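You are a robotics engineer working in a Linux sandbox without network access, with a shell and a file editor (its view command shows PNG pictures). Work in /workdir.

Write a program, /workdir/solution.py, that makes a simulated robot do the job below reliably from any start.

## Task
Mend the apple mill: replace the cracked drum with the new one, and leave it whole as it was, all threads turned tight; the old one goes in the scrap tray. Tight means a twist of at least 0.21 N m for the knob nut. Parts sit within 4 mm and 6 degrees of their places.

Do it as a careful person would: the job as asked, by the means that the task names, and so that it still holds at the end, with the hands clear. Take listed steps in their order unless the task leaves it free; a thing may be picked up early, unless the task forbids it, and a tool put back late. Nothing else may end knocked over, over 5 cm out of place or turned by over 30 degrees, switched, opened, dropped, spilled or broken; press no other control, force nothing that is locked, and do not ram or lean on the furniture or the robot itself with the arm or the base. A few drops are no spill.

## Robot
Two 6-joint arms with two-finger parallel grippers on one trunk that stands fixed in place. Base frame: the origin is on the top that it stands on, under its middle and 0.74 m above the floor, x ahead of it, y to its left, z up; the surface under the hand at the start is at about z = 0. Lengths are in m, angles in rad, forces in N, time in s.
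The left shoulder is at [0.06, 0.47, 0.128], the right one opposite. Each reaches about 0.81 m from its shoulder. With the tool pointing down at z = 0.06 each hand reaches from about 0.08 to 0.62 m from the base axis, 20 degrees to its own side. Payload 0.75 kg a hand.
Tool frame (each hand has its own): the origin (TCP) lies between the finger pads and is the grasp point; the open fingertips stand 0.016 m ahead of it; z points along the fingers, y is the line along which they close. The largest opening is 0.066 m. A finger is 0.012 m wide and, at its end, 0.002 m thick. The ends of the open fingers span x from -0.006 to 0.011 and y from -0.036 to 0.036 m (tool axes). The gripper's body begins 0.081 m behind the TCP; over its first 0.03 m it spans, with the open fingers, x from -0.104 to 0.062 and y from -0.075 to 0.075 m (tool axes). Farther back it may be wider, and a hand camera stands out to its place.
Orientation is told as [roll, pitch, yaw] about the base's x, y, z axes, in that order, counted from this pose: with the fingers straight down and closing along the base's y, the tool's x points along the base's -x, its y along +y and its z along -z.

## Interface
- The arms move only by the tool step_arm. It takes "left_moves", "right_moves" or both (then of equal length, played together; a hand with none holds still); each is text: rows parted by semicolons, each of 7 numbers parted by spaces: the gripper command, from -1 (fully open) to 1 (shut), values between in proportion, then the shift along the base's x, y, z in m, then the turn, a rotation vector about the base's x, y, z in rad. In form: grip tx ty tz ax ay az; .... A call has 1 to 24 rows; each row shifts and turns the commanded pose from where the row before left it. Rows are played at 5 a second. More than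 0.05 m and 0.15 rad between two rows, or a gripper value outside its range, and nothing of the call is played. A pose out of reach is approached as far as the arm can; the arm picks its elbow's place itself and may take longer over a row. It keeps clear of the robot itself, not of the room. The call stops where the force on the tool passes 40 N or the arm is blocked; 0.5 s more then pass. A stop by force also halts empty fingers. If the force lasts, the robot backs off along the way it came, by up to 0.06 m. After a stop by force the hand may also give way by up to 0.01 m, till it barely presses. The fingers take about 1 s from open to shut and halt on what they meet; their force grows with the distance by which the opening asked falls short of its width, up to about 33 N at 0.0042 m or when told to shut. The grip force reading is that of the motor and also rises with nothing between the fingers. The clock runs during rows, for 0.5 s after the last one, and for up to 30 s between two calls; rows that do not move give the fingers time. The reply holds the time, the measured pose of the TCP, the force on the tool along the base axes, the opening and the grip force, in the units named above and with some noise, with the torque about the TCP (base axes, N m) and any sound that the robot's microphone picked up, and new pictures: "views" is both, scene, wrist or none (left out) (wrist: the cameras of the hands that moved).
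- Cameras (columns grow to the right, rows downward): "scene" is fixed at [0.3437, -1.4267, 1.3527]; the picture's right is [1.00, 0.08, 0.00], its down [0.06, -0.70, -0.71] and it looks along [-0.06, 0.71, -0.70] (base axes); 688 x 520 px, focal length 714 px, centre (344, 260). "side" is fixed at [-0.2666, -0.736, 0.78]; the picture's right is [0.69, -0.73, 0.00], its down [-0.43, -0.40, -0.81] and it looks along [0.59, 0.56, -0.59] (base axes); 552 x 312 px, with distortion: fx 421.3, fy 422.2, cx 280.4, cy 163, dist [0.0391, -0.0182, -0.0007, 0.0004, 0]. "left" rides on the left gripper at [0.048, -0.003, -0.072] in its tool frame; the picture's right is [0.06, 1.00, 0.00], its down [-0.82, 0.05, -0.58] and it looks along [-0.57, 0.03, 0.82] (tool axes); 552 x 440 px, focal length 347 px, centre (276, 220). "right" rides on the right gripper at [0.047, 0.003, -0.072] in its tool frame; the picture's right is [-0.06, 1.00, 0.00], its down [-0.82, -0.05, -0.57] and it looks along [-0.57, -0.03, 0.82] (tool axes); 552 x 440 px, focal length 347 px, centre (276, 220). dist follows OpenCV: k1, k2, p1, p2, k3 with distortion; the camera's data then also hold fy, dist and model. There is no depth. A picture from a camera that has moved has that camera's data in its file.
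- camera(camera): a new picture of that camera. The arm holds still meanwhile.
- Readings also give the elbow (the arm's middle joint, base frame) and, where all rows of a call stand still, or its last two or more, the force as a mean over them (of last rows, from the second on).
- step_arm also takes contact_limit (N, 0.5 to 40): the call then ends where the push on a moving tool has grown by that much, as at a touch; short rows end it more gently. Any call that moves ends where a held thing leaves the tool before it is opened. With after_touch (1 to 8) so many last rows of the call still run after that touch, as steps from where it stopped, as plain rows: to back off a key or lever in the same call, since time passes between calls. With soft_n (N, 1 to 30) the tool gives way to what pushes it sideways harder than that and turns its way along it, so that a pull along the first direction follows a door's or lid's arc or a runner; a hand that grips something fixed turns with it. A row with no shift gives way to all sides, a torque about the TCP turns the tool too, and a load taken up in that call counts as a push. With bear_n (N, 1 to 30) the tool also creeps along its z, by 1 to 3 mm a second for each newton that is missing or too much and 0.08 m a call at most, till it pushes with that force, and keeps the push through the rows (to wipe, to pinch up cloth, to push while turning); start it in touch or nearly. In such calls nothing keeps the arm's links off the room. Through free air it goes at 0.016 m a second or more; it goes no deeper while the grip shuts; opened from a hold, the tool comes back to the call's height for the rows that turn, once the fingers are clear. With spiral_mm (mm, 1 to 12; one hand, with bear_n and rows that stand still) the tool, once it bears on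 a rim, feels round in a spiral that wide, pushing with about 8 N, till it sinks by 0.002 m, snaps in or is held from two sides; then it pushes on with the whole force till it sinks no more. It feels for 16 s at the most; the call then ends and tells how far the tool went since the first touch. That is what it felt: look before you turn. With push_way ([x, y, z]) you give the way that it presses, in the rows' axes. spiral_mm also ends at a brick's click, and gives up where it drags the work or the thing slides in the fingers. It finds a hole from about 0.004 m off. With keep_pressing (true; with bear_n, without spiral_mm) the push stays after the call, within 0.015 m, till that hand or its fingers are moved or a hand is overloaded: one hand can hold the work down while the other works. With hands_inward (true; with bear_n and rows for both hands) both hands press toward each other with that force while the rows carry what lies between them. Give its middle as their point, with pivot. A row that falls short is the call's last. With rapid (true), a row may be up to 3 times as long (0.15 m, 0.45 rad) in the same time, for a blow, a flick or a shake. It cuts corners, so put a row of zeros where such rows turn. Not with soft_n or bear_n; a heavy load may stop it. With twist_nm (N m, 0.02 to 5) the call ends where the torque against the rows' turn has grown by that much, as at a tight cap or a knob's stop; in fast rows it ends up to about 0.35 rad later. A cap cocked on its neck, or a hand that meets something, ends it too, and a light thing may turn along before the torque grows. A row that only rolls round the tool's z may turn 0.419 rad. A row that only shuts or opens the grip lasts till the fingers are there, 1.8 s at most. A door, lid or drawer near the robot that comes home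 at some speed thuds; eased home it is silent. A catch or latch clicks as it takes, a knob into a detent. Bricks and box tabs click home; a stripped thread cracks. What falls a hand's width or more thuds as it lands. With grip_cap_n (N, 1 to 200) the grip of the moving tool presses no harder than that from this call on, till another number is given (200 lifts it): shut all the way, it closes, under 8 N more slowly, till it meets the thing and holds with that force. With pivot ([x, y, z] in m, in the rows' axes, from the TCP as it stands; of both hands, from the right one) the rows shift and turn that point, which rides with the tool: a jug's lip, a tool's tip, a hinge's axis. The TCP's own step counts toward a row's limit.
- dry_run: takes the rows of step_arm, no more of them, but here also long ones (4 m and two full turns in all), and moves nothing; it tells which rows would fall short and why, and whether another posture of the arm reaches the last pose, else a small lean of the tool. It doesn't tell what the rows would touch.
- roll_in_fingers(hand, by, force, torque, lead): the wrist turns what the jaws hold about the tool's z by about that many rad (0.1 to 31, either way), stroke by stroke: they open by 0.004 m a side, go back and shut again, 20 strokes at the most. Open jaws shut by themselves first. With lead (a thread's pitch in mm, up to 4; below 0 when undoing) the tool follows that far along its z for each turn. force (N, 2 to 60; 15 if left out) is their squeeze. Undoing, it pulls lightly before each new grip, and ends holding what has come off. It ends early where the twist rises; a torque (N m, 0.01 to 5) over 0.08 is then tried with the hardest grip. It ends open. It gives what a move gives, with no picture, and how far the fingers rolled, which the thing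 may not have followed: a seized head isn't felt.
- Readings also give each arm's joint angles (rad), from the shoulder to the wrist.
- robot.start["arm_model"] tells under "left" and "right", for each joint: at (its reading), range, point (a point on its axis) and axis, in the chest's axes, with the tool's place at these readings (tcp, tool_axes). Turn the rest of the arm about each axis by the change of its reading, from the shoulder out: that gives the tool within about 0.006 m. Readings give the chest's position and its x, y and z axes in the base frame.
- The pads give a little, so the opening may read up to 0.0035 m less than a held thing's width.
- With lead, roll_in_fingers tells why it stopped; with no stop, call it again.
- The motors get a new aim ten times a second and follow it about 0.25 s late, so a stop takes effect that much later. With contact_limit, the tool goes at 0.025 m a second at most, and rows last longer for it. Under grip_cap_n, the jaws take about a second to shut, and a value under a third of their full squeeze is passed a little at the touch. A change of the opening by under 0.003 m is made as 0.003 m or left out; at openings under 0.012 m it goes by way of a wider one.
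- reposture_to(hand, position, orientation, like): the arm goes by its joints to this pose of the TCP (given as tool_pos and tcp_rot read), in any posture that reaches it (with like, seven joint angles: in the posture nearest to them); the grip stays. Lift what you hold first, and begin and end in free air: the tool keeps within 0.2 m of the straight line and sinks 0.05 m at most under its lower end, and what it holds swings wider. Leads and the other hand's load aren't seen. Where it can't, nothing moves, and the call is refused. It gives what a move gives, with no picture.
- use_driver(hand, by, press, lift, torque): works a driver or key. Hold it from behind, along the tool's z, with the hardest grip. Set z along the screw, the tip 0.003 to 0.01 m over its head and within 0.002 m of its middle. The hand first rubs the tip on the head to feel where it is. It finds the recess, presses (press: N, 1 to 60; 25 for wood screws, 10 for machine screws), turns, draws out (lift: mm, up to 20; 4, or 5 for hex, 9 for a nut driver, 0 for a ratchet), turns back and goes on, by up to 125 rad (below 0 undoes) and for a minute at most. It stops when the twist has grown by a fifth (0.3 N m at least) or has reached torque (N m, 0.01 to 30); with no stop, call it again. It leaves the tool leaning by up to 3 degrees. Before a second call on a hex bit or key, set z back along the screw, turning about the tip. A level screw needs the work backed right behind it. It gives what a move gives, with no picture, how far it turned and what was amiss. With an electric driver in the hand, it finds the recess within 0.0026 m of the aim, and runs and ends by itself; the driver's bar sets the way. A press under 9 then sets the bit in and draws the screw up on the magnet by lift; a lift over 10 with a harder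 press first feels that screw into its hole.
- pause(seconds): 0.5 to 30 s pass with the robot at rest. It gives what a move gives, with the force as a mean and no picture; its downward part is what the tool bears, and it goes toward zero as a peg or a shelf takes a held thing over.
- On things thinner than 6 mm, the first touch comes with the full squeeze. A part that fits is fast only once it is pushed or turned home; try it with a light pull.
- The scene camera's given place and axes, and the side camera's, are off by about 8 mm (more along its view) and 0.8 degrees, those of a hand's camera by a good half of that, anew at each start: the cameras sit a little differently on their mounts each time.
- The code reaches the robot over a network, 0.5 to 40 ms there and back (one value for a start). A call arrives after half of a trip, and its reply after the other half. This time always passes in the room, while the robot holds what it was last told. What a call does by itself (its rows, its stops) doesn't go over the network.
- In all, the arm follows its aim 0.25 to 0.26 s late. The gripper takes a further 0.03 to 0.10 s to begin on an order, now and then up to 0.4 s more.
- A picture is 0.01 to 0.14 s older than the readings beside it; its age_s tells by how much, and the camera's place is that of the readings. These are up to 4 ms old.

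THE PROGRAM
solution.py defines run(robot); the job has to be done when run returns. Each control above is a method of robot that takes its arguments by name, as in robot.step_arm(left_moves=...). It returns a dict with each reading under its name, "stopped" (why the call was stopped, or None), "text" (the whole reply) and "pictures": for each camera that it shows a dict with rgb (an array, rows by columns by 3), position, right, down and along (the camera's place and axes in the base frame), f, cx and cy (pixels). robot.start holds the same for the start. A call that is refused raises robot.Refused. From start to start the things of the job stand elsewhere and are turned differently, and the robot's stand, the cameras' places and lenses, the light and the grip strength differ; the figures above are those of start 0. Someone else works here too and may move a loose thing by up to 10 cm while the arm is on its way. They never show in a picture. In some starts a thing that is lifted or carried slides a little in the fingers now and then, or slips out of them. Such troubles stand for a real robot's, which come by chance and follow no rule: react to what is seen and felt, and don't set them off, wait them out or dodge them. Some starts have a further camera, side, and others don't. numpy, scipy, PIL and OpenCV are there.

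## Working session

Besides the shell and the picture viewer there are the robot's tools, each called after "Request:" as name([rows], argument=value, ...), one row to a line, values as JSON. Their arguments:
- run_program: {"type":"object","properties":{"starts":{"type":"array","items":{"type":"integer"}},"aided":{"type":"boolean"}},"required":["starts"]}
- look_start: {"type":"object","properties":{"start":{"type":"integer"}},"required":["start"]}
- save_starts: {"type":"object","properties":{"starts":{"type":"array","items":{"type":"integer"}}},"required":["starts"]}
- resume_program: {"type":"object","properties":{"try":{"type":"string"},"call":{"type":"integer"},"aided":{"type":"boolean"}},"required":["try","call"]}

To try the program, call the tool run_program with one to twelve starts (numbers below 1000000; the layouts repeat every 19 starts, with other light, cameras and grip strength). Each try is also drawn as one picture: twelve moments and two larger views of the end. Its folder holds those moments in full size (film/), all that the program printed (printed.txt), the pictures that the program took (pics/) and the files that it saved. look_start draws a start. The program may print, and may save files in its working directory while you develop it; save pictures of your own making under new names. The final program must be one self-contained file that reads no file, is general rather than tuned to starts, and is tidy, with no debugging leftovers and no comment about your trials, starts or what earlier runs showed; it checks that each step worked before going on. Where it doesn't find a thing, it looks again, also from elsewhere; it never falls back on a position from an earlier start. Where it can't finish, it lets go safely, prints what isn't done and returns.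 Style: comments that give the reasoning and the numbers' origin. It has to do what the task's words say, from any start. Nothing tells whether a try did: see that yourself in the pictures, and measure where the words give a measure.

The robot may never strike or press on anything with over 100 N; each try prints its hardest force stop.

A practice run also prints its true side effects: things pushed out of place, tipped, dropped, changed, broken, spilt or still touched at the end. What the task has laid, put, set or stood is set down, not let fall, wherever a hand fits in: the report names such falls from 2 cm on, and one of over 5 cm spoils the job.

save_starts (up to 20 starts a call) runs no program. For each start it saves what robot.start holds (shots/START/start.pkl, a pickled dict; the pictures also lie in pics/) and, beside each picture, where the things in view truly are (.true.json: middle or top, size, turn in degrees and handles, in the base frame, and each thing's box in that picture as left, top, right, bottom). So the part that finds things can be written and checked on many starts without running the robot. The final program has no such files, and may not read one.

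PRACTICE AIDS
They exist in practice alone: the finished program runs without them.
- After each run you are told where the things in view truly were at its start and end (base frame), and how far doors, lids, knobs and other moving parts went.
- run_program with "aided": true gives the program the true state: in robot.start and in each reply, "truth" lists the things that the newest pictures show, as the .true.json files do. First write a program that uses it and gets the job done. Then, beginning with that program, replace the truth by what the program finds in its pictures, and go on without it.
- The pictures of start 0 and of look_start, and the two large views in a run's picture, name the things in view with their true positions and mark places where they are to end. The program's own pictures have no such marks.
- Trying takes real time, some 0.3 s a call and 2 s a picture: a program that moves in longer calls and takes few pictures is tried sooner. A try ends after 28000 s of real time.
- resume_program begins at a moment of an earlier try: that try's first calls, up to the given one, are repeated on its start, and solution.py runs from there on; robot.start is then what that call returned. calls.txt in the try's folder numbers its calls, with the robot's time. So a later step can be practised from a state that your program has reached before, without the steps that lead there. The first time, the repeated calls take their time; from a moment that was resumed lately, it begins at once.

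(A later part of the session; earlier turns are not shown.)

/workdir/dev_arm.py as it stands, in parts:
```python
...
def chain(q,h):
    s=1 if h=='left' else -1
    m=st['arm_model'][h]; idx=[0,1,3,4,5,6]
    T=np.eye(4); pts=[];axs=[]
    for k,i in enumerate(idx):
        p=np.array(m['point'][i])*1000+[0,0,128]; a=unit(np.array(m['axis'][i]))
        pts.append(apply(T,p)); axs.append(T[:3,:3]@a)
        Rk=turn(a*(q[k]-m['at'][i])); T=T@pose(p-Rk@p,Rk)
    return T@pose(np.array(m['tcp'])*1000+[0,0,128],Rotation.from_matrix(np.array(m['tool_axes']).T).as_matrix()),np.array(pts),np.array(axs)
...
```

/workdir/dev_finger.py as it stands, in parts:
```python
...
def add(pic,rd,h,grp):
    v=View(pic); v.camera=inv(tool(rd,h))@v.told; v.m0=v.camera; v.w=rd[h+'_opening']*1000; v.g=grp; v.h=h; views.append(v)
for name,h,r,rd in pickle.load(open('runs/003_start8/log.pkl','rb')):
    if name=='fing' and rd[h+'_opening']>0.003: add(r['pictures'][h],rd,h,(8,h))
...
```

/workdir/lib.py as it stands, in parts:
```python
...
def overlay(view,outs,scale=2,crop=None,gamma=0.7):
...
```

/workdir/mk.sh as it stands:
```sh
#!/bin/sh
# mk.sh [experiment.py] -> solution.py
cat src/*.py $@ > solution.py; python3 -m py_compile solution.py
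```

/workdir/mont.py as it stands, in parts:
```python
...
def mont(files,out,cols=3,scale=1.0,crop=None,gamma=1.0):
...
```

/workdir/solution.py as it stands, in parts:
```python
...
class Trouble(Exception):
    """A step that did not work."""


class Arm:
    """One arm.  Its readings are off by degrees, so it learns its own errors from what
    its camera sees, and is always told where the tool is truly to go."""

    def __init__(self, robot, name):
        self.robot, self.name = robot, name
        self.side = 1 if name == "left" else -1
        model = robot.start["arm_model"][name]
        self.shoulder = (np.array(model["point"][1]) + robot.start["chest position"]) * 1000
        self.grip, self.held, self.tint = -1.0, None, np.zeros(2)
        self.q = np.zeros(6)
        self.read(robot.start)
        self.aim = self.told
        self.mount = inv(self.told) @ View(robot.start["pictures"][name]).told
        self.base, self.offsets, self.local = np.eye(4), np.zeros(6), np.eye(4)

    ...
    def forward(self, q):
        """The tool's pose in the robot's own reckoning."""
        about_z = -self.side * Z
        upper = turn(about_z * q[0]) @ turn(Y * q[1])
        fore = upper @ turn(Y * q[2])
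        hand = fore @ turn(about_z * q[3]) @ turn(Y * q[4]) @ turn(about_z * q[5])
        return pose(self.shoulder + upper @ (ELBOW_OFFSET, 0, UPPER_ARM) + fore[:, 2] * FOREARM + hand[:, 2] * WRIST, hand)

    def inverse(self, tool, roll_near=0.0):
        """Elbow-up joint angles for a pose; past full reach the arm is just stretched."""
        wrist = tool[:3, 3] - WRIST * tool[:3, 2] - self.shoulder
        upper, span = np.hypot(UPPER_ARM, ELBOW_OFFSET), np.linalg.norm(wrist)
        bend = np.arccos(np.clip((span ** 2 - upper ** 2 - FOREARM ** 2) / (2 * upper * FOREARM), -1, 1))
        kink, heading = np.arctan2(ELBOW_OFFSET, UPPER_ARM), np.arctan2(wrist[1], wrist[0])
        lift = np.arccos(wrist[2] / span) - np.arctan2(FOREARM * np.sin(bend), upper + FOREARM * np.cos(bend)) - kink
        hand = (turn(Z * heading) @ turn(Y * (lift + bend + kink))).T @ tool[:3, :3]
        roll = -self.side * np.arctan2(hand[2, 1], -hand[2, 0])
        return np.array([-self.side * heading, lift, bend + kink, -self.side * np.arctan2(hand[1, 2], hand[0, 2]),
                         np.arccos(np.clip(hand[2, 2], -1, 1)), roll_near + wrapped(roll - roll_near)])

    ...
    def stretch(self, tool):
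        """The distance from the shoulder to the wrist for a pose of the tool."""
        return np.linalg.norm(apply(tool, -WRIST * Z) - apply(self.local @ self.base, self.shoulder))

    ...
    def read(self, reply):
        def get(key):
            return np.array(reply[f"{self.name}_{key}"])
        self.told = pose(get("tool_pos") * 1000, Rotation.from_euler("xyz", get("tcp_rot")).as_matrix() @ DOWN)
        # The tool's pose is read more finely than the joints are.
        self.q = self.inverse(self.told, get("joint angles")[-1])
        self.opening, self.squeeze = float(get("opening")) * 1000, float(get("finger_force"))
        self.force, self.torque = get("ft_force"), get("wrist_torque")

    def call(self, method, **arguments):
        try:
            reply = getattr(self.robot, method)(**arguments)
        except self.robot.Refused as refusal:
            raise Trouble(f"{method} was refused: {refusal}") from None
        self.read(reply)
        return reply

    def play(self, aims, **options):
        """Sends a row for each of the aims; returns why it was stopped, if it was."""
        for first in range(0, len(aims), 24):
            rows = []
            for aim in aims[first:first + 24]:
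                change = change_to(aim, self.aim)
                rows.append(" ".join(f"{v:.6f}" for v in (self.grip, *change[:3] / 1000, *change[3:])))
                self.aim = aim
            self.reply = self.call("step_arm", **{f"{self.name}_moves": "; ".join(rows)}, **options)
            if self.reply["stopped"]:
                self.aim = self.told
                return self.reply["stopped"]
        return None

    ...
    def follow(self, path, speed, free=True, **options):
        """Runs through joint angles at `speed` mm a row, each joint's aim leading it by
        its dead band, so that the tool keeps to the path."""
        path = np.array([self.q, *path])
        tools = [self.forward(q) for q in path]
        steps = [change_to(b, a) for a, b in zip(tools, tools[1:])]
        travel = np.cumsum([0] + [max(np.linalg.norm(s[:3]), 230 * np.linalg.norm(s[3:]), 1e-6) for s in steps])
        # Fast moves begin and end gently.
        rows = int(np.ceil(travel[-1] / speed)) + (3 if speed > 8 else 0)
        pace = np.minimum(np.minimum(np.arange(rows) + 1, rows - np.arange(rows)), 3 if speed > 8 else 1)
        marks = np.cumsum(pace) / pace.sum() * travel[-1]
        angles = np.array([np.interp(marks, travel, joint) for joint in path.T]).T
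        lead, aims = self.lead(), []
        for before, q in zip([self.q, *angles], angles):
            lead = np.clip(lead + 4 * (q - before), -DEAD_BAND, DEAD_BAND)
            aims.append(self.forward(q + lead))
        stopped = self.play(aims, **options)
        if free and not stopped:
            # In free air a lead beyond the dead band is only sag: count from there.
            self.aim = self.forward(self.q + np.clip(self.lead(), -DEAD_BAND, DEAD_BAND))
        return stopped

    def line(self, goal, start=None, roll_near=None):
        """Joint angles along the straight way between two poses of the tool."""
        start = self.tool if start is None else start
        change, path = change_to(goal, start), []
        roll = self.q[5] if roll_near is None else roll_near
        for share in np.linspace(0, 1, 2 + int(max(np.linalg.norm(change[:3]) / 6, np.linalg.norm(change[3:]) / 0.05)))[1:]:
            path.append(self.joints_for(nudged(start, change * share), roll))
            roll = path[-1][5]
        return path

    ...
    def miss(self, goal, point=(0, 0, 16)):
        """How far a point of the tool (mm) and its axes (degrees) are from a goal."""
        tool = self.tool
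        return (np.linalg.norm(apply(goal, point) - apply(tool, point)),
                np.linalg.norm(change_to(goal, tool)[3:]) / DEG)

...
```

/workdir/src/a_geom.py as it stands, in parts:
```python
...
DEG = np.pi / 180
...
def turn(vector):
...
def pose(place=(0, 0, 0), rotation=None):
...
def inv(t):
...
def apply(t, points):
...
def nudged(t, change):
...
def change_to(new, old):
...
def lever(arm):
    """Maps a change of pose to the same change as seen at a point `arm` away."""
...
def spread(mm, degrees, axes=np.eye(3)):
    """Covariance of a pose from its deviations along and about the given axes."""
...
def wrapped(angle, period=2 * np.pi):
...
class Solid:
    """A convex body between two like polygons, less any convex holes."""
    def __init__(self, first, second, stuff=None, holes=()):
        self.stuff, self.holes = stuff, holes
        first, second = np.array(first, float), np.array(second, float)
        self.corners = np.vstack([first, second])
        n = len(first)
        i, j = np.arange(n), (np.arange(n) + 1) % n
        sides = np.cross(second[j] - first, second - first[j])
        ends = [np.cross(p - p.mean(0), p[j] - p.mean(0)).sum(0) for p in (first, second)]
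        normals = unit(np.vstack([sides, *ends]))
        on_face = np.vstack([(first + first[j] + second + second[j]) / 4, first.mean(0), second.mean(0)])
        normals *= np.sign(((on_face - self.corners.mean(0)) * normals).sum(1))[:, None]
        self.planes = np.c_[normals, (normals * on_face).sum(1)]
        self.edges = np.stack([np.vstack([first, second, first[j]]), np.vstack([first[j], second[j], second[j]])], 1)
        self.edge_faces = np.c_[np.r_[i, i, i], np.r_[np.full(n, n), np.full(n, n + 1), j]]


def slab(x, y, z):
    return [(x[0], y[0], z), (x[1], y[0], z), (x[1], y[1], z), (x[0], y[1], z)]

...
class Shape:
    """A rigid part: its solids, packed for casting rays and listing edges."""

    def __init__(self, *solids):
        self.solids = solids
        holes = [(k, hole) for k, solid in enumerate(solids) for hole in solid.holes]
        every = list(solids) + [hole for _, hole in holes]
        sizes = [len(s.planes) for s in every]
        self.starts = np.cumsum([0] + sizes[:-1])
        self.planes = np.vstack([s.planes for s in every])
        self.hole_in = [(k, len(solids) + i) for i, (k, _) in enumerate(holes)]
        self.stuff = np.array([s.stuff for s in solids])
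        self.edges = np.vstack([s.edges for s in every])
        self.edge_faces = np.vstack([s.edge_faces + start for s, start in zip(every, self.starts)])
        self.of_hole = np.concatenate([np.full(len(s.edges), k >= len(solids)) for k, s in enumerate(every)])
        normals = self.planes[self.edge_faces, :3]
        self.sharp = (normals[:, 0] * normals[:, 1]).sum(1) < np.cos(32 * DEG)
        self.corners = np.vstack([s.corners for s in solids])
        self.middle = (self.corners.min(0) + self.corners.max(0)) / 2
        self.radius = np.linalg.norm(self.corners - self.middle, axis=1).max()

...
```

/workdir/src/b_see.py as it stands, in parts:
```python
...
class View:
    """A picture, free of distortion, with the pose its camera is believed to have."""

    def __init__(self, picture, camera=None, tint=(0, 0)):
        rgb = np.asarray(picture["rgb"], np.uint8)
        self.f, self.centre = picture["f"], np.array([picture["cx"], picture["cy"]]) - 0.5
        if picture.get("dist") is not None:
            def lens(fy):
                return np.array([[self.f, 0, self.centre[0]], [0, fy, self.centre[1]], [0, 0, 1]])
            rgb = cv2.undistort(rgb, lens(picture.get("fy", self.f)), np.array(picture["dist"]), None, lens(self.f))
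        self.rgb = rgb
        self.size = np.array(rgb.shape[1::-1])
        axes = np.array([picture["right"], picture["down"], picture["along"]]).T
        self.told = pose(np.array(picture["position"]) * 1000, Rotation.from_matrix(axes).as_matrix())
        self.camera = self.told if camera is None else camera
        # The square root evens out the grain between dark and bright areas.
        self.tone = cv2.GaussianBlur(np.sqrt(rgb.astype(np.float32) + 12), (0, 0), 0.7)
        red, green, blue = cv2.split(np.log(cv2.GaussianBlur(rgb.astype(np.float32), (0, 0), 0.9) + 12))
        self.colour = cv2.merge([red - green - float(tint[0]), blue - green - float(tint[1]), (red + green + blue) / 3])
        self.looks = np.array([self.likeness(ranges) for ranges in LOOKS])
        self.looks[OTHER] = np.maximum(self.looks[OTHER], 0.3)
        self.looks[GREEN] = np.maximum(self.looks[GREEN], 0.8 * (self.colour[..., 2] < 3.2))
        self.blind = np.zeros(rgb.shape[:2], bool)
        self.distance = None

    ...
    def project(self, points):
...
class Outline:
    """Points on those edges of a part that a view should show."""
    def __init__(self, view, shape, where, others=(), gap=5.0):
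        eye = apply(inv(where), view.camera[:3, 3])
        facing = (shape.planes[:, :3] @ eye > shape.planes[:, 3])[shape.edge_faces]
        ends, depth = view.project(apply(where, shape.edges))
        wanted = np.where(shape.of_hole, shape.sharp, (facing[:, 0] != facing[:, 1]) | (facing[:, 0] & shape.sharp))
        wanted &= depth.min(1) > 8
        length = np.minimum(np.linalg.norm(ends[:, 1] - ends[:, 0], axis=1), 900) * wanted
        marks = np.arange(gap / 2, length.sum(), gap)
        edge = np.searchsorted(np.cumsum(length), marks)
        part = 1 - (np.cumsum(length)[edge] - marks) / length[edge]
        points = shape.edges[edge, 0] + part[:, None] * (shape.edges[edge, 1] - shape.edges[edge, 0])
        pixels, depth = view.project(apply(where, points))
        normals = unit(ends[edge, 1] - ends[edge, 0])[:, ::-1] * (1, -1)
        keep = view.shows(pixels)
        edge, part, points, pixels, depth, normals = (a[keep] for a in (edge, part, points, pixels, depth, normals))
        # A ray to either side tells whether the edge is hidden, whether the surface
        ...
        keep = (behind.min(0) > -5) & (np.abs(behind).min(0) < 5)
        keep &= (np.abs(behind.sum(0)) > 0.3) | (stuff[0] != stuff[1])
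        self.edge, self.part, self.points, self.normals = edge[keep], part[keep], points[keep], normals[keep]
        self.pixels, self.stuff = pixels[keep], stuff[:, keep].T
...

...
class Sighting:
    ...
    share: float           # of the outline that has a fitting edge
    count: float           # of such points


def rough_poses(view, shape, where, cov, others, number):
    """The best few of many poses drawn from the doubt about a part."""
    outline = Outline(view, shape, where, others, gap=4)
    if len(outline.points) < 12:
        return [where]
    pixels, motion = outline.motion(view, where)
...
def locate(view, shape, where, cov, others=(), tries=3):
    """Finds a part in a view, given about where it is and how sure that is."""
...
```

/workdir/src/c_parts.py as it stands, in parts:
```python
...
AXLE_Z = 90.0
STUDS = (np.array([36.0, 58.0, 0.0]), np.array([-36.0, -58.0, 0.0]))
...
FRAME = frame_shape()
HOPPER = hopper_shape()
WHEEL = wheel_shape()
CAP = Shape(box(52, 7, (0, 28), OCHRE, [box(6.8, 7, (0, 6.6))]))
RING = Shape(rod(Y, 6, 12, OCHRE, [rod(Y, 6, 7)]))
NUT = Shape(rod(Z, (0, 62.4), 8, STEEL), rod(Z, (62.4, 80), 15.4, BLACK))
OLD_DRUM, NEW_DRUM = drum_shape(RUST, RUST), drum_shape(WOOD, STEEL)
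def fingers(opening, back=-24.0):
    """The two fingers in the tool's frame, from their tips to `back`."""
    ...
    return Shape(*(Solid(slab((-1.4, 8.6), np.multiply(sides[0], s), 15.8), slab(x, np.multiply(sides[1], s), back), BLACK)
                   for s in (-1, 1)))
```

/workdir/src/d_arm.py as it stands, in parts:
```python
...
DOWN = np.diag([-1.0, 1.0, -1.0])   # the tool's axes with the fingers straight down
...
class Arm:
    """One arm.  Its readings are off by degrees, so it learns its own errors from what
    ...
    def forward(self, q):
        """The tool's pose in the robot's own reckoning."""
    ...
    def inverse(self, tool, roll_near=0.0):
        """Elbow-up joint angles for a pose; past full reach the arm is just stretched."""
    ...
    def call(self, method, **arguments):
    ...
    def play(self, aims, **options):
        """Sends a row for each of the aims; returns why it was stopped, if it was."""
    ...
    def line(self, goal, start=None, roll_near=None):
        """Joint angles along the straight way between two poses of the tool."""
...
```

```bash
cd /workdir && cat exp_id.py dev_id2.py; cat > exp_fine.py <<'E'
def run(robot):
    np.set_printoptions(precision=1,suppress=True,linewidth=200)
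    arms=[Arm(robot,'left'),Arm(robot,'right')]
    L,R=arms
    def anchor(a,T):
        e=Rotation.from_matrix(T[:3,:3]@DOWN.T).as_euler('xyz')
        a.reply=a.call('reposture_to',hand=a.name,position=list(T[:3,3]/1000),orientation=list(e))
        a.aim=T
    anchor(L,pose((250,400,300),DOWN))
    a=R
    anchor(a,pose((255,-180,230),DOWN))
    q0=a.inverse(a.aim,a.q[5]); log=[]
    for j in (1,2,0):
      for d in np.r_[np.arange(0,40,2.),np.arange(40,-30,-2.),np.arange(-30,1,2.)]:
        q=q0.copy(); q[j]+=d/1000
        a.play([a.forward(q)]); q1=a.q.copy(); f=a.force
        a.call('pause',seconds=1)
        log.append((j,d,(q1-q0)*1000,(a.q-q0)*1000,(np.delete(a.reply['right_joint angles'],2)-q0)*1000,a.force))
    import pickle; pickle.dump(log,open('log.pkl','wb'))
E
./mk.sh exp_fine.py
cat > plot.py <<'E'
import numpy as np,cv2
def plot(series,w=620,h=420,title=''):
    im=np.full((h,w,3),255,np.uint8); P=np.vstack([np.c_[x,y] for x,y in series]); lo,hi=P.min(0),P.max(0); sp=np.maximum(hi-lo,1e-9)
    f=lambda x,y:np.int32(np.c_[40+(np.array(x)-lo[0])/sp[0]*(w-50),h-25-(np.array(y)-lo[1])/sp[1]*(h-45)])
    cols=[(255,0,0),(0,0,255),(0,150,0),(200,0,200),(0,170,170),(0,0,0),(255,140,0)]
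    for k in range(6):
        x,y=lo+sp*k/5; p=f([x],[y])[0]
        cv2.line(im,(p[0],20),(p[0],h-25),(225,225,225)); cv2.line(im,(40,p[1]),(w-10,p[1]),(225,225,225))
        cv2.putText(im,'%.3g'%x,(p[0]-15,h-8),0,.4,(0,0,0)); cv2.putText(im,'%.3g'%y,(0,p[1]+4),0,.4,(0,0,0))
    for k,(x,y) in enumerate(series):
        p=f(x,y); cv2.polylines(im,[p],False,cols[k%7],1,cv2.LINE_AA)
        for q in p: cv2.circle(im,tuple(q),2,cols[k%7],-1)
    cv2.putText(im,title,(45,14),0,.5,(0,0,0)); return im
E
```

```text
import pickle
def run(robot):
    R0=np.diag([-1.,1,-1])
    def tool(rd,h): return pose(np.array(rd[h+'_tool_pos'])*1000,Rotation.from_euler('xyz',rd[h+'_tcp_rot']).as_matrix()@R0)
    def chain(q,h):
        s=1 if h=='left' else -1
        P=np.array([[60,470*s,128],[60,470*s,128],[119.55,470*s,428],[119.55,470*s,628],[119.55,470*s,728],[119.55,470*s,832.7]]); A=np.array([-s*Z,Y,Y,-s*Z,Y,-s*Z])
        T=np.eye(4)
        for p,a,qq in zip(P,A,q):
            Rk=turn(a*qq); T=T@pose(p-Rk@p,Rk)
        return T@pose((119.55,470*s,927.7))
    H=('left','right'); cmd={h:tool(robot.start,h) for h in H}; log=[]
    qc={h:np.delete(robot.start[h+'_joint angles'],2) for h in H}
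    def go(qs,n,wait=0,**k):
        a={}
        for h in H:
            rows=[]
            for i in range(1,n+1):
                T=chain(qc[h]+(qs[h]-qc[h])*i/n,h); d=change_to(T,cmd[h]); cmd[h]=T
                rows.append('-1 '+' '.join('%.6f'%v for v in np.r_[d[:3]/1000,d[3:]]))
            a[h+'_moves']=';'.join(rows+['-1 0 0 0 0 0 0']*wait); qc[h]=qs[h]
        r=robot.step_arm(**a,**k); log.append((dict(qc),n,wait,{k:v for k,v in r.items() if k!='pictures'}))
    rng=np.random.default_rng(1)
    for base in ([0.8,-0.25,1.9,0,1.45,0.5],[1.1,0.1,1.2,0,1.8,0.9]):
        base=np.array(base)
        go({h:base+([0,0,0,0,0,0]) for h in H} if base[0]<1 else {'left':base-[.35,0,0,0,0,0],'right':base},16)
        b=dict(qc)
        for i in range(22):
            amp=0.04 if i<12 else 0.008
            go({h:b[h]+rng.uniform(-1,1,6)*amp for h in H},2,wait=0)
            if i%2: go(dict(qc),1,wait=3)
    pickle.dump(log,open('log.pkl','wb'))
from dev_arm2 import *
np.set_printoptions(precision=1,formatter={'float':lambda v:'%6.1f'%v})
L=pickle.load(open(f'runs/004_start8/log.pkl','rb')); h='right'; prev=None; pc=None
for qc,n,wait,r in L[:34]:
        q=np.delete(r[h+'_joint angles'],2); Tm=tool(r,h)
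        for _ in range(3):
            T,pts,ax=chain(q,h); J=np.vstack([np.cross(ax,T[:3,3]-pts).T,ax.T]); q=q+np.linalg.solve(J,change_to(Tm,T))
        J[:3]/=1000
        if prev is not None: print(wait,'dqc',(qc[h]-pc)*1000,'lag',(qc[h]-q)*1000,'tau*10',-10*J.T@np.r_[r.get(h+'_mean force',r[h+'_ft_force']),r[h+'_wrist_torque']])
        prev=q; pc=qc[h]
```

Request:
run_program(starts=[8], aided=true)

```text
start 8: the program ran to its end; ended at 473 s after 428 calls; force stops 0; side effects: none; picture: runs/008_start8/film.png
truly, at the start (base frame, m): new drum middle [0.064, 0.144, 0.024], turned -124.0 degrees; spacer ring middle [0.255, -0.133, 0.089], turned 90.0 degrees; handwheel middle [0.255, -0.164, 0.09], turned 90.0 degrees; bearing cap middle [0.255, -0.002, 0.104], turned -90.0 degrees; bearing cap middle [0.255, -0.118, 0.104], turned -90.0 degrees; wooden hopper middle [0.255, -0.06, 0.146], turned -90.0 degrees; knob nut middle [0.291, -0.002, 0.166], turned -90.0 degrees; knob nut middle [0.219, -0.118, 0.166], turned -90.0 degrees; cracked drum middle [0.255, -0.077, 0.09], turned -90.0 degrees; scrap tray inside top [0.43, 0.2, 0.004], turned -90.0 degrees; drum stand middle [0.27, 0.19, 0.018], turned -90.0 degrees; leaflet middle [0.495, -0.257, 0.133], turned -95.0 degrees; scrap tray middle [0.43, 0.2, 0.013], turned -90.0 degrees; slotted block middle [0.23, -0.322, 0.009], turned -90.0 degrees
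truly, at the end (base frame, m): new drum middle [0.064, 0.144, 0.024], turned -124.0 degrees; spacer ring middle [0.255, -0.133, 0.089], turned 90.0 degrees; handwheel middle [0.255, -0.164, 0.09], turned 90.0 degrees; bearing cap middle [0.255, -0.002, 0.104], turned -90.0 degrees; bearing cap middle [0.255, -0.118, 0.104], turned -90.0 degrees; wooden hopper middle [0.255, -0.06, 0.146], turned -90.0 degrees; knob nut middle [0.291, -0.002, 0.166], turned -90.0 degrees; knob nut middle [0.219, -0.118, 0.166], turned -90.0 degrees; cracked drum middle [0.255, -0.077, 0.09], turned -90.0 degrees; scrap tray inside top [0.43, 0.2, 0.004], turned -90.0 degrees; slotted block middle [0.23, -0.322, 0.009], turned -90.0 degrees; leaflet middle [0.495, -0.257, 0.133], turned -95.0 degrees; drum stand middle [0.27, 0.19, 0.018], turned -90.0 degrees; scrap tray middle [0.43, 0.2, 0.013], turned -90.0 degrees
```

```bash
cd /workdir && cat > t.py <<'E'
from lib import *
from plot import plot
from mont import mont
log=pickle.load(open('runs/008_start8/log.pkl','rb'))
ims=[]
for j in (1,2,0):
    l=[e for e in log if e[0]==j]; d=[e[1] for e in l]
    ims.append(plot([(d,[e[2][j] for e in l]),(d,[e[3][j] for e in l])],title=f'joint {j}'))
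for j in (1,2,0):
    l=[e for e in log if e[0]==j]; n=np.arange(len(l))
    ims.append(plot([(n,[e[3][k] for e in l]) for k in range(6) if k!=j],title=f'others while {j}'))
mont(ims,'v/a.png',3)
E
python3 t.py
```

```text
(no output)
```

View /workdir/v/a.png

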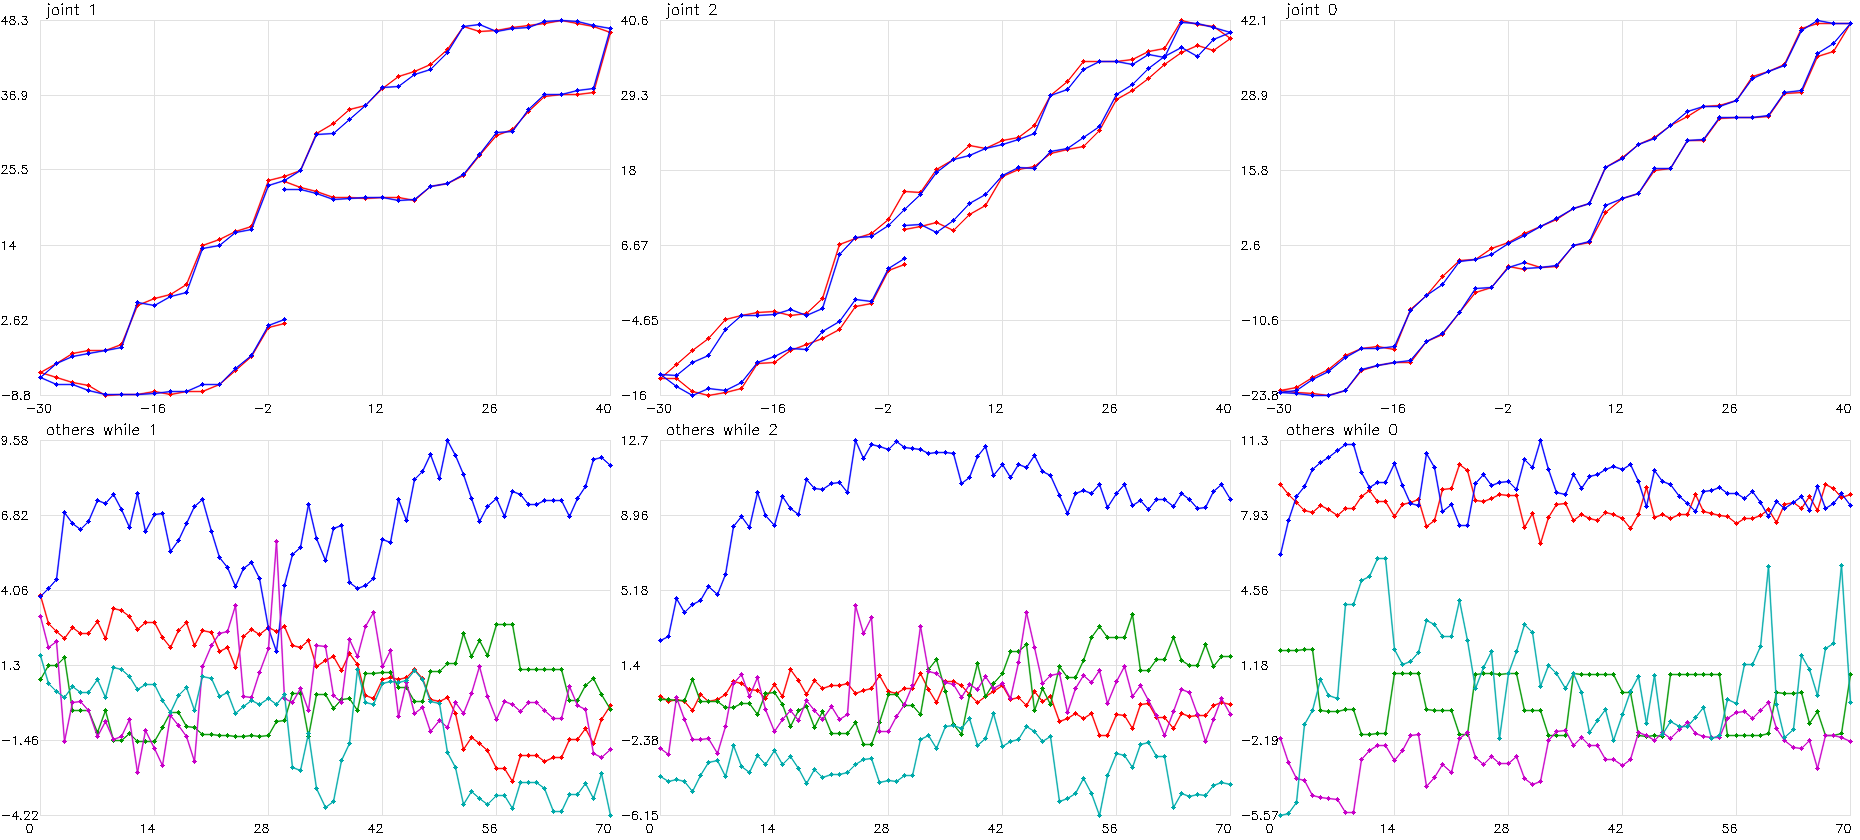

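```bash
cd /workdir
cat > src/d_arm.py <<'E'


# ------------------------------------------------------------------ the arms

DOWN = np.diag([-1.0, 1.0, -1.0])   # the tool's axes with the fingers straight down
UPPER_ARM, ELBOW_OFFSET, FOREARM, WRIST = 300.0, 59.55, 300.0, 199.7   # from the arm model
FULL_REACH = np.hypot(UPPER_ARM, ELBOW_OFFSET) + FOREARM
JOINT_LIMITS = np.array([(-3.0, 3.0), (-1.75, 1.18), (0.2, 3.05), (-3.0, 3.0), (0.2, 2.15), (-3.0, 3.0)])
# How far each joint's aim must lead before friction lets it move (rad).
DEAD_BAND = np.array([2.5, 11.0, 4.0, 2.8, 4.0, 2.8]) / 1000
WIDEST = 66.0
# The doubt about an arm before it has looked: where its base stands in the mill's frame,
# the zero of each joint, and the camera's seat on the hand.
ARM_DOUBT = np.r_[[20.0] * 3, 1 * DEG, 1 * DEG, 4 * DEG, [3 * DEG] * 6, [4.0] * 3, [0.4 * DEG] * 3]
# What those terms leave unexplained at the tool.
ARM_SCATTER = spread(0.7, 0.25)


class Trouble(Exception):
    """A step that did not work."""


def slopes(function, x, step=1e-5):
    """The matrix that tells how a pose changes with the numbers it depends on."""
    here = function(x)
    return np.array([change_to(function(x + step * e), here) / step for e in np.eye(len(x))]).T


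class Arm:
    """One arm.  Its readings are off by degrees, so it learns its own errors from what
    its camera sees, and is always told where the tool is truly to go."""

    def __init__(self, robot, name, base=np.eye(4)):
        self.robot, self.name = robot, name
        self.side = 1 if name == "left" else -1
        self.shoulder = (np.array(robot.start["arm_model"][name]["point"][1]) + robot.start["chest position"]) * 1000
        self.grip, self.held, self.tint = -1.0, None, np.zeros(2)
        self.read(robot.start)
        self.aim = self.q
        self.first_base = base
        self.first_mount = inv(self.forward(self.q)) @ View(robot.start["pictures"][name]).told
        self.errors, self.errors_cov = np.zeros(18), np.diag(ARM_DOUBT ** 2)
        self.local, self.marks, self.mount_mark = np.eye(4), [], None

    # -- kinematics

    def forward(self, q):
        """The tool's pose in the robot's own reckoning."""
        about_z = -self.side * Z
        upper = turn(about_z * q[0]) @ turn(Y * q[1])
        fore = upper @ turn(Y * q[2])
        hand = fore @ turn(about_z * q[3]) @ turn(Y * q[4]) @ turn(about_z * q[5])
        return pose(self.shoulder + upper @ (ELBOW_OFFSET, 0, UPPER_ARM) + fore[:, 2] * FOREARM + hand[:, 2] * WRIST, hand)

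    def inverse(self, tool, roll_near=0.0):
        """Elbow-up joint angles for a pose; past full reach the arm is just stretched."""
        wrist = tool[:3, 3] - WRIST * tool[:3, 2] - self.shoulder
        upper, span = np.hypot(UPPER_ARM, ELBOW_OFFSET), np.linalg.norm(wrist)
        bend = np.arccos(np.clip((span ** 2 - upper ** 2 - FOREARM ** 2) / (2 * upper * FOREARM), -1, 1))
        kink, heading = np.arctan2(ELBOW_OFFSET, UPPER_ARM), np.arctan2(wrist[1], wrist[0])
        lift = np.arccos(wrist[2] / span) - np.arctan2(FOREARM * np.sin(bend), upper + FOREARM * np.cos(bend)) - kink
        hand = (turn(Z * heading) @ turn(Y * (lift + bend + kink))).T @ tool[:3, :3]
        roll = -self.side * np.arctan2(hand[2, 1], -hand[2, 0])
        return np.array([-self.side * heading, lift, bend + kink, -self.side * np.arctan2(hand[1, 2], hand[0, 2]),
                         np.arccos(np.clip(hand[2, 2], -1, 1)), roll_near + wrapped(roll - roll_near)])

    @property
    def base(self):
        return self.local @ nudged(self.first_base, self.errors[:6])

    @property
    def mount(self):
        return nudged(self.first_mount, self.errors[12:])

    @property
    def tool(self):
        return self.base @ self.forward(self.q + self.errors[6:12])

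    def joints_for(self, tool, roll_near=0.0):
        return self.inverse(inv(self.base) @ tool, roll_near) - self.errors[6:12]

    def stretch(self, tool):
        """The distance from the shoulder to the wrist for a pose of the tool."""
        return np.linalg.norm(apply(tool, -WRIST * Z) - apply(self.base, self.shoulder))

    @staticmethod
    def allowed(q):
        return bool(((q > JOINT_LIMITS[:, 0]) & (q < JOINT_LIMITS[:, 1])).all())

    # -- learning its errors

    def camera_for(self, q, errors):
        return nudged(self.first_base, errors[:6]) @ self.forward(q + errors[6:12]) @ nudged(self.first_mount, errors[12:])

    def doubt_at(self, point):
        """The covariance of a fixed thing's pose that comes from not knowing the camera's."""
        camera = self.camera_for(self.q, self.errors)
        by_errors = lever(point - camera[:3, 3]) @ slopes(lambda e: self.camera_for(self.q, e), self.errors)
        by_tool = lever(point - self.tool[:3, 3])
        return by_errors @ self.errors_cov @ by_errors.T + by_tool @ ARM_SCATTER @ by_tool.T

    def learn(self, camera, seen):
        """Takes in a sighting of the mill, which truly stands at the origin."""
        seen_cov, found = seen.alone()
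        by_tool = lever(-self.tool[:3, 3])
        scatter = by_tool @ ARM_SCATTER @ by_tool.T
        self.marks.append((self.q, inv(camera) @ found, np.linalg.inv(np.linalg.cholesky(seen_cov + scatter))))
        self.fit()
        # The rest of the misfit belongs to this posture, and holds for moves near it.
        rest = change_to(np.eye(4), self.camera_for(self.q, self.errors) @ self.marks[-1][1])
        self.local = nudged(np.eye(4), scatter @ np.linalg.solve(seen_cov + scatter, rest))

    def fit(self):
        def misfits(errors):
            rows = [errors / ARM_DOUBT]
            if self.mount_mark:
                rows.append(self.mount_mark[1] @ change_to(nudged(self.first_mount, errors[12:]), self.mount_mark[0]))
            for q, mill, scale in self.marks:
                row = scale @ change_to(self.camera_for(q, errors) @ mill, np.eye(4))
                # A sighting that is far out counts less.
                rows.append(row / (1 + row @ row / 25) ** 0.25)
            return np.concatenate(rows)

        result = least_squares(misfits, self.errors, x_scale=ARM_DOUBT, max_nfev=12 if len(self.marks) < 6 else 3)
        self.errors, self.errors_cov = result.x, np.linalg.inv(result.jac.T @ result.jac)

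    # -- moving

    def read(self, reply):
        def get(key):
            return np.array(reply[f"{self.name}_{key}"])
        # The tool's pose is read more finely than the joints are, so it refines them.
        told = pose(get("tool_pos") * 1000, Rotation.from_euler("xyz", get("tcp_rot")).as_matrix() @ DOWN)
        q = np.delete(get("joint angles"), 2)
        fine = np.repeat([1 / 0.05, 1 / 0.0005], 3)
        rows = slopes(self.forward, q) * fine[:, None]
        self.q = q + np.linalg.solve(rows.T @ rows + np.eye(6) / 0.001 ** 2, rows.T @ (fine * change_to(told, self.forward(q))))
        self.opening, self.squeeze = float(get("opening")) * 1000, float(get("finger_force"))
        self.force, self.torque, self.reply = get("ft_force"), get("wrist_torque"), reply

    def call(self, method, **arguments):
        try:
            reply = getattr(self.robot, method)(**arguments)
        except self.robot.Refused as refusal:
            raise Trouble(f"{method} was refused: {refusal}") from None
        self.read(reply)
        return reply

    def play(self, aims, **options):
        """Sends a row for each set of joint aims; returns why it was stopped, if it was."""
        for first in range(0, len(aims), 24):
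            rows = []
            for aim in aims[first:first + 24]:
                change = change_to(self.forward(aim), self.forward(self.aim))
                rows.append(" ".join(f"{v:.6f}" for v in (self.grip, *change[:3] / 1000, *change[3:])))
                self.aim = aim
            stopped = self.call("step_arm", **{f"{self.name}_moves": "; ".join(rows)}, **options)["stopped"]
            if stopped:
                self.aim = self.q
                return stopped
        return None

    def take_stock(self):
        """In free air a lead beyond the dead band is only sag: count from there."""
        self.aim = self.q + np.clip(self.aim - self.q, -DEAD_BAND, DEAD_BAND)

    def follow(self, path, speed, free=True, **options):
        """Runs through joint angles at `speed` mm a row, each joint's aim leading it by
        its dead band, so that the tool keeps to the path."""
        path = np.array([self.q, *path])
        tools = [self.forward(q) for q in path]
        steps = [change_to(b, a) for a, b in zip(tools, tools[1:])]
        travel = np.cumsum([0] + [max(np.linalg.norm(s[:3]), 230 * np.linalg.norm(s[3:]), 1e-6) for s in steps])
        # Fast moves begin and end gently.
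        rows = int(np.ceil(travel[-1] / speed)) + (3 if speed > 8 else 0)
        pace = np.minimum(np.minimum(np.arange(rows) + 1, rows - np.arange(rows)), 3 if speed > 8 else 1)
        marks = np.cumsum(pace) / pace.sum() * travel[-1]
        angles = np.array([np.interp(marks, travel, joint) for joint in path.T]).T
        lead, aims = np.clip(self.aim - self.q, -DEAD_BAND, DEAD_BAND), []
        for before, q in zip([self.q, *angles], angles):
            lead = np.clip(lead + 4 * (q - before), -DEAD_BAND, DEAD_BAND)
            aims.append(q + lead)
        stopped = self.play(aims, **options)
        if free and not stopped:
            self.take_stock()
        return stopped

    def line(self, goal, start=None, roll_near=None):
        """Joint angles along the straight way between two poses of the tool."""
        start = self.tool if start is None else start
        change, path = change_to(goal, start), []
        roll = self.q[5] if roll_near is None else roll_near
        for share in np.linspace(0, 1, 2 + int(max(np.linalg.norm(change[:3]) / 6, np.linalg.norm(change[3:]) / 0.05)))[1:]:
            path.append(self.joints_for(nudged(start, change * share), roll))
            roll = path[-1][5]
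        return path

    def slide(self, goal, speed=6.0, free=True, **options):
        return self.follow(self.line(goal), speed, free, **options)

    def miss(self, goal, point=(0, 0, 16)):
        """How far a point of the tool (mm) and its axes (degrees) are from a goal."""
        tool = self.tool
        return (np.linalg.norm(apply(goal, point) - apply(tool, point)),
                np.linalg.norm(change_to(goal, tool)[3:]) / DEG)

    def settle(self, goal, within=0.6, point=(0, 0, 16), loose=None, tries=10):
        """Creeps onto a nearby pose in free air; along `loose` it may be further off."""
        weight = np.eye(6) * np.repeat([1 / within, 1 / (max(0.5, within / 2) * DEG)], 3)
        if loose is not None:
            weight[:3, :3] -= 0.8 * np.outer(loose, loose) / within
        spot = pose(point)
        for _ in range(tries):
            error = weight @ change_to(goal @ spot, self.tool @ spot)
            if max(np.linalg.norm(error[:3]), np.linalg.norm(error[3:])) < 1:
                return True
            # The heavy joints move in jerks, so small errors are left to the light ones.
            rows = weight @ slopes(lambda q: self.base @ self.forward(q) @ spot, self.q + self.errors[6:12])
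            step = np.linalg.solve(rows.T @ rows + np.diag((DEAD_BAND / 0.004) ** 2) / 0.008 ** 2, rows.T @ error)
            # A joint that has to turn back first takes up most of its dead band.
            way = np.sign(step) * (abs(step) > 0.25 * DEAD_BAND)
            take_up = way * np.maximum(0.5 * DEAD_BAND - way * (self.aim - self.q), 0)
            self.play([self.aim + take_up + 0.75 * step] * 2)
            self.take_stock()
        return False

    def open_to(self, opening):
        self.grip = float(np.clip(1 - 2 * opening / WIDEST, -1, 1))
        return self.play([self.aim])
E
python3 - <<'E'
s=open('/workdir/src/b_see.py').read()
s=s.replace('''    count: float           # of such points

''','''    count: float           # of such points

    def alone(self):
        """The covariance and the pose that the picture would give by itself."""
        cov = np.linalg.inv(self.weight + np.linalg.inv(spread(30, 10)))
        return cov, nudged(self.pose, cov @ self.pull)

''')
open('/workdir/src/b_see.py','w').write(s)
E
cat > t.py <<'E'
from lib import *
from mont import mont
log=pickle.load(open('runs/003_start8/log.pkl','rb'))
print([(e[0],e[1]) for e in log][:16])
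ims=[]
for e in log[:12:2]:
    name,h,cam,rd=e
    v=View(cam['pictures'][h]); T=pose(np.array(rd[h+'_tool_pos'])*1000,Rotation.from_euler('xyz',rd[h+'_tcp_rot']).as_matrix()@DOWN)
    v.camera=inv(T)@v.told
    w=rd[h+'_opening']*1000
    s=locate(v,fingers(w),np.eye(4),lever(-v.camera[:3,3])@spread(4,.4)@lever(-v.camera[:3,3]).T)
    print(name,h,w,s.share,change_to(s.pose,np.eye(4))*[1,1,1,57,57,57],np.sqrt(np.diag(s.cov))*[1,1,1,57,57,57])
    ims.append(overlay(v,[Outline(v,fingers(w,-80),s.pose),Outline(v,fingers(w),s.pose)],1,gamma=.45))
mont(ims,'v/a.png',3)
E
python3 t.py
```

```text
[('fing', 'right'), ('fing', 'right'), ('fing', 'right'), ('fing', 'right'), ('fing', 'right'), ('fing', 'right'), ('cal', 'right'), ('cal', 'right'), ('cal', 'right'), ('cal', 'right'), ('cal', 'right'), ('cal', 'right'), ('cal', 'right'), ('cal', 'right'), ('cal', 'right'), ('cal', 'right')]
fing right 66.10000000000001 0.6970809110921287 [-0.95  0.47 -2.57 -0.17 -0.01 -0.28] [0.04 0.05 0.05 0.11 0.11 0.09]
fing right 32.9 0.5875045115172183 [-1.09  0.54 -2.61 -0.13 -0.19 -0.13] [0.05 0.03 0.06 0.1  0.11 0.09]
fing right 5.8999999999999995 0.4840522277354446 [-0.93  0.57 -3.56 -0.1  -0.27 -0.05] [0.07 0.05 0.09 0.15 0.12 0.13]
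cal right 66.10000000000001 0.6254838279842567 [-1.59  0.92 -2.89 -0.26 -0.06 -0.34] [0.04 0.04 0.05 0.11 0.11 0.08]
cal right 66.10000000000001 0.6829131329625356 [-2.2   1.17 -2.26 -0.24 -0.04 -0.33] [0.04 0.04 0.05 0.11 0.11 0.08]
cal right 66.10000000000001 0.6467442581369279 [-2.26  1.07 -2.56 -0.1   0.02 -0.29] [0.04 0.05 0.05 0.11 0.11 0.09]
```

View /workdir/v/a.png

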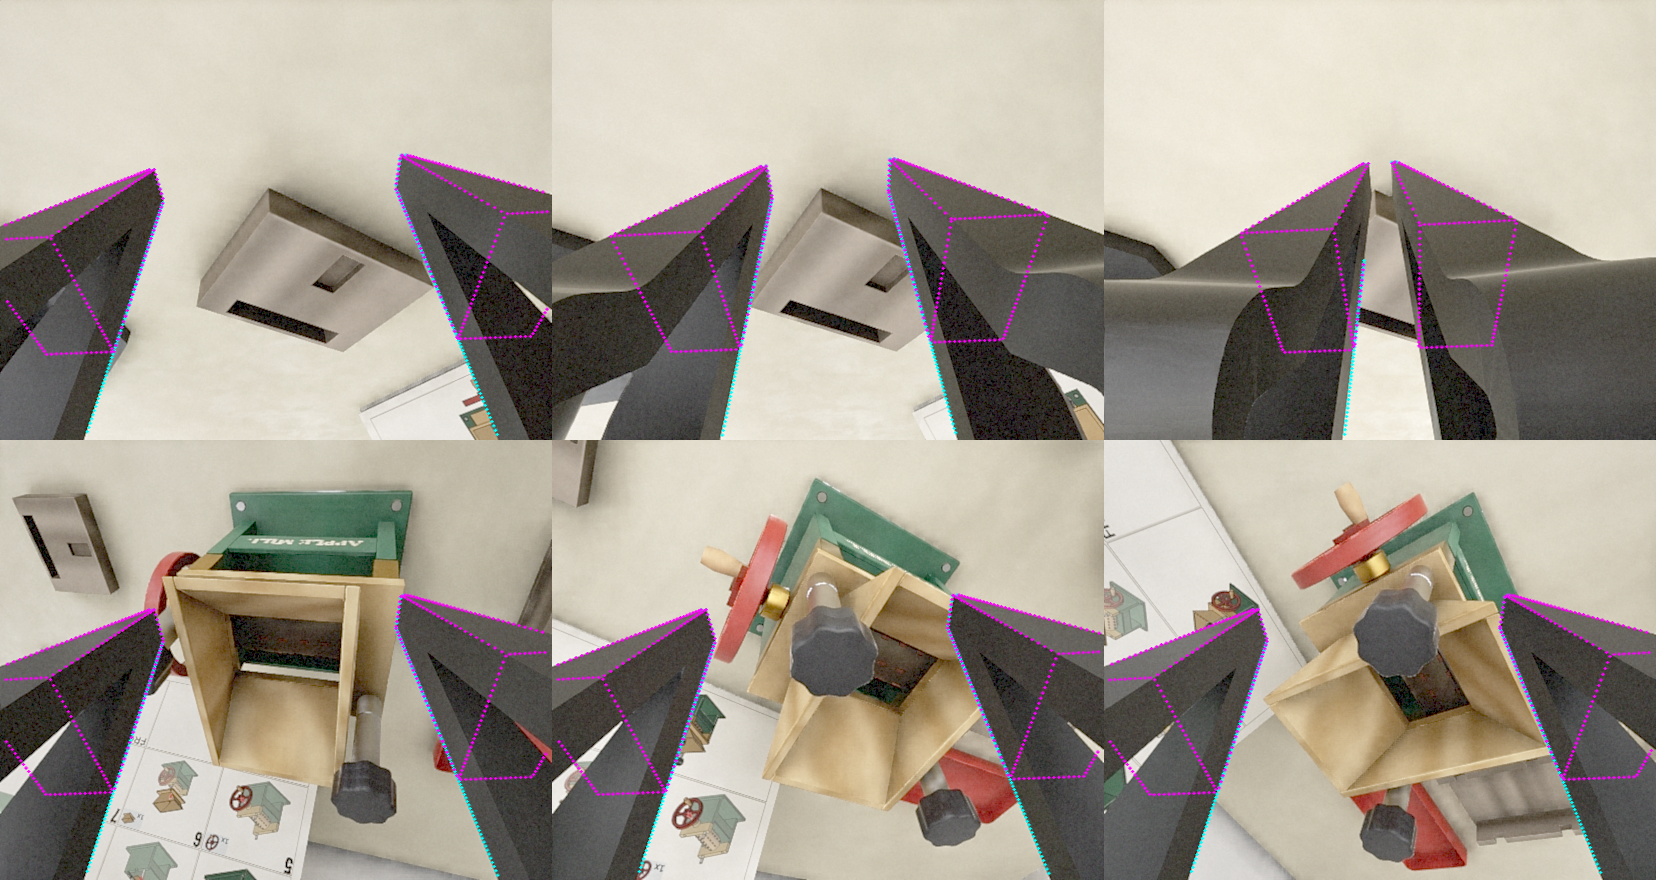

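```bash
cd /workdir && python3 - <<'E'
s=open('src/a_geom.py').read()
s=s.replace('''    def __init__(self, *solids):
        self.solids = solids
''','''    def __init__(self, *solids, creases=True):
        self.solids, self.creases = solids, creases
''')
open('src/a_geom.py','w').write(s)
s=open('src/b_see.py').read()
s=s.replace('''        keep &= (np.abs(behind.sum(0)) > 0.3) | (stuff[0] != stuff[1])
''','''        keep &= (np.abs(behind.sum(0)) > 0.3) & shape.creases | (stuff[0] != stuff[1])
''')
s=s.replace('''    def __init__(self, picture, camera=None, tint=(0, 0)):''','''    def __init__(self, picture, camera=None, tint=(0, 0)):''')
open('src/b_see.py','w').write(s)
s=open('src/c_parts.py').read()
s=s.replace('''                   for s in (-1, 1)))''','''                   for s in (-1, 1)), creases=False)''')
open('src/c_parts.py','w').write(s)
E
cat > src/e_bench.py <<'E'


# ------------------------------------------------------------------ the bench

@dataclass(eq=False)
class Thing:
    name: str
    shape: Shape
    pose: np.ndarray            # in the mill's frame; while it is held, in the tool's
    holder: Arm = None

    @property
    def where(self):
        return self.pose if self.holder is None else self.holder.tool @ self.pose


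def joined(things):
    """One shape made of several things that stand fast together."""
    return Shape(*(solid.moved(thing.pose) for thing in things for solid in thing.shape.solids))


def finger_shadow(view, tool, opening):
    """The pixels that the hand's own fingers cover."""
    mask = np.zeros(view.blind.shape, np.uint8)
    for finger, border in zip(fingers(opening).solids, (-999, 999)):
        corners = view.project(apply(tool, finger.corners))[0]
        tip, inner_tip, outer, inner = corners[[2, 0, 6, 4]]
        # Behind the tapered part each finger has a square heel.
        heel = tip + 1.45 * (outer - tip)
        edge = [corners[1], tip, heel, heel + (border, 0), (heel[0] + border, 999), inner_tip + 4 * (inner - inner_tip), inner_tip]
        cv2.fillPoly(mask, [np.int32(np.round(edge))], 1)
    return cv2.dilate(mask, np.ones((7, 7), np.uint8)) > 0


class Bench:
    """What is known of the things on the table, and how the hands look at them."""

    def __init__(self, robot, base):
        self.robot = robot
        self.arms = [Arm(robot, name, base) for name in ("left", "right")]
        self.frame = Thing("frame", FRAME, np.eye(4))
        self.nuts = [Thing("knob nut", NUT, pose(stud + 126 * Z)) for stud in STUDS]
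        self.caps = [Thing("bearing cap", CAP, pose((0, stud[1], AXLE_Z))) for stud in STUDS]
        self.hopper = Thing("hopper", HOPPER, pose(118 * Z))
        self.wheel = Thing("handwheel", WHEEL, pose((0, -91.2, AXLE_Z)))
        self.ring = Thing("spacer ring", RING, pose((0, -72.6, AXLE_Z - 1)))
        self.old_drum = Thing("cracked drum", OLD_DRUM, pose(AXLE_Z * Z))
        self.things = [self.frame, *self.nuts, *self.caps, self.hopper, self.wheel, self.ring, self.old_drum]
        self.untouched = [self.frame, *self.caps, self.hopper]

    def bodies(self, but=()):
        return [(thing.shape, thing.where) for thing in self.things if thing not in but]

    def look(self, arm):
        arm.play([arm.aim], views="wrist")
        view = View(arm.reply["pictures"][arm.name], arm.tool @ arm.mount, arm.tint)
        view.blind = finger_shadow(view, arm.tool, arm.opening)
        return view

    def seat_camera(self, arm, view):
        """The fingers show in every picture, which tells how the camera sits on the hand."""
        own = View(arm.reply["pictures"][arm.name], arm.first_mount, arm.tint)
        by_camera = lever(-arm.first_mount[:3, 3])
        seen = locate(own, fingers(arm.opening), np.eye(4), by_camera @ np.diag(ARM_DOUBT[12:] ** 2) @ by_camera.T)
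        cov, found = seen.alone()
        back = lever(arm.first_mount[:3, 3])
        arm.mount_mark = inv(found) @ arm.first_mount, np.linalg.inv(np.linalg.cholesky(back @ (cov + spread(0.2, 0.4)) @ back.T))
        arm.fit()
        return seen

    def sight_mill(self, arm, view):
        """Corrects what the arm believes of itself, and with it the view's camera."""
        seen = locate(view, joined(self.untouched), np.eye(4), 2 * arm.doubt_at(np.zeros(3)), self.bodies(self.untouched))
        if seen.share > 0.5 and seen.count > 25:
            arm.learn(view.camera, seen)
            view.camera = arm.tool @ arm.mount
        return seen
E
python3 - <<'E'
s=open('/workdir/src/a_geom.py').read()
s=s.replace('''        self.edge_faces = np.c_[np.r_[i, i, i], np.r_[np.full(n, n), np.full(n, n + 1), j]]
''','''        self.edge_faces = np.c_[np.r_[i, i, i], np.r_[np.full(n, n), np.full(n, n + 1), j]]

    def moved(self, where):
        return Solid(*np.split(apply(where, self.corners), 2), self.stuff, [hole.moved(where) for hole in self.holes])
''')
open('/workdir/src/a_geom.py','w').write(s)
E
cat > t.py <<'E'
from lib import *
from mont import mont
log=pickle.load(open('runs/003_start8/log.pkl','rb'))
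ims=[]
for e in log[:6:2]:
    name,h,cam,rd=e
    v=View(cam['pictures'][h]); T=pose(np.array(rd[h+'_tool_pos'])*1000,Rotation.from_euler('xyz',rd[h+'_tcp_rot']).as_matrix()@DOWN)
    v.camera=inv(T)@v.told
    w=rd[h+'_opening']*1000
    s=locate(v,fingers(w),np.eye(4),lever(-v.camera[:3,3])@spread(4,.4)@lever(-v.camera[:3,3]).T)
    print(name,h,w,s.share,change_to(s.pose,np.eye(4))*[1,1,1,57,57,57],np.sqrt(np.diag(s.cov))*[1,1,1,57,57,57])
    m=finger_shadow(v,s.pose,w); im=v.rgb.copy(); im[m,0]=im[m,0]//2+120
    ims.append(im)
mont(ims,'v/a.png',3,.6)
print(fingers(30).solids[0].corners,fingers(30).solids[1].corners)
E
python3 t.py
```

```text
fing right 66.10000000000001 0.7493539693020239 [-0.93  0.43 -2.58 -0.28 -0.05 -0.31] [0.05 0.07 0.07 0.14 0.16 0.12]
fing right 32.9 0.6453645955879478 [-1.14  0.47 -2.39 -0.27 -0.22 -0.31] [0.06 0.04 0.07 0.16 0.14 0.16]
fing right 5.8999999999999995 0.5139264903322943 [-0.97  0.55 -3.46 -0.05 -0.26  0.07] [0.07 0.07 0.09 0.21 0.16 0.2 ]
[[ -1.4  -15.15  15.8 ]
 [  8.6  -15.15  15.8 ]
 [  8.6  -16.65  15.8 ]
 [ -1.4  -16.65  15.8 ]
 [-15.31 -18.91 -24.  ]
 [ 16.52 -18.91 -24.  ]
 [ 16.52 -34.01 -24.  ]
 [-15.31 -34.01 -24.  ]] [[ -1.4   15.15  15.8 ]
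 [  8.6   15.15  15.8 ]
 [  8.6   16.65  15.8 ]
 [ -1.4   16.65  15.8 ]
 [-15.31  18.91 -24.  ]
 [ 16.52  18.91 -24.  ]
 [ 16.52  34.01 -24.  ]
 [-15.31  34.01 -24.  ]]
```

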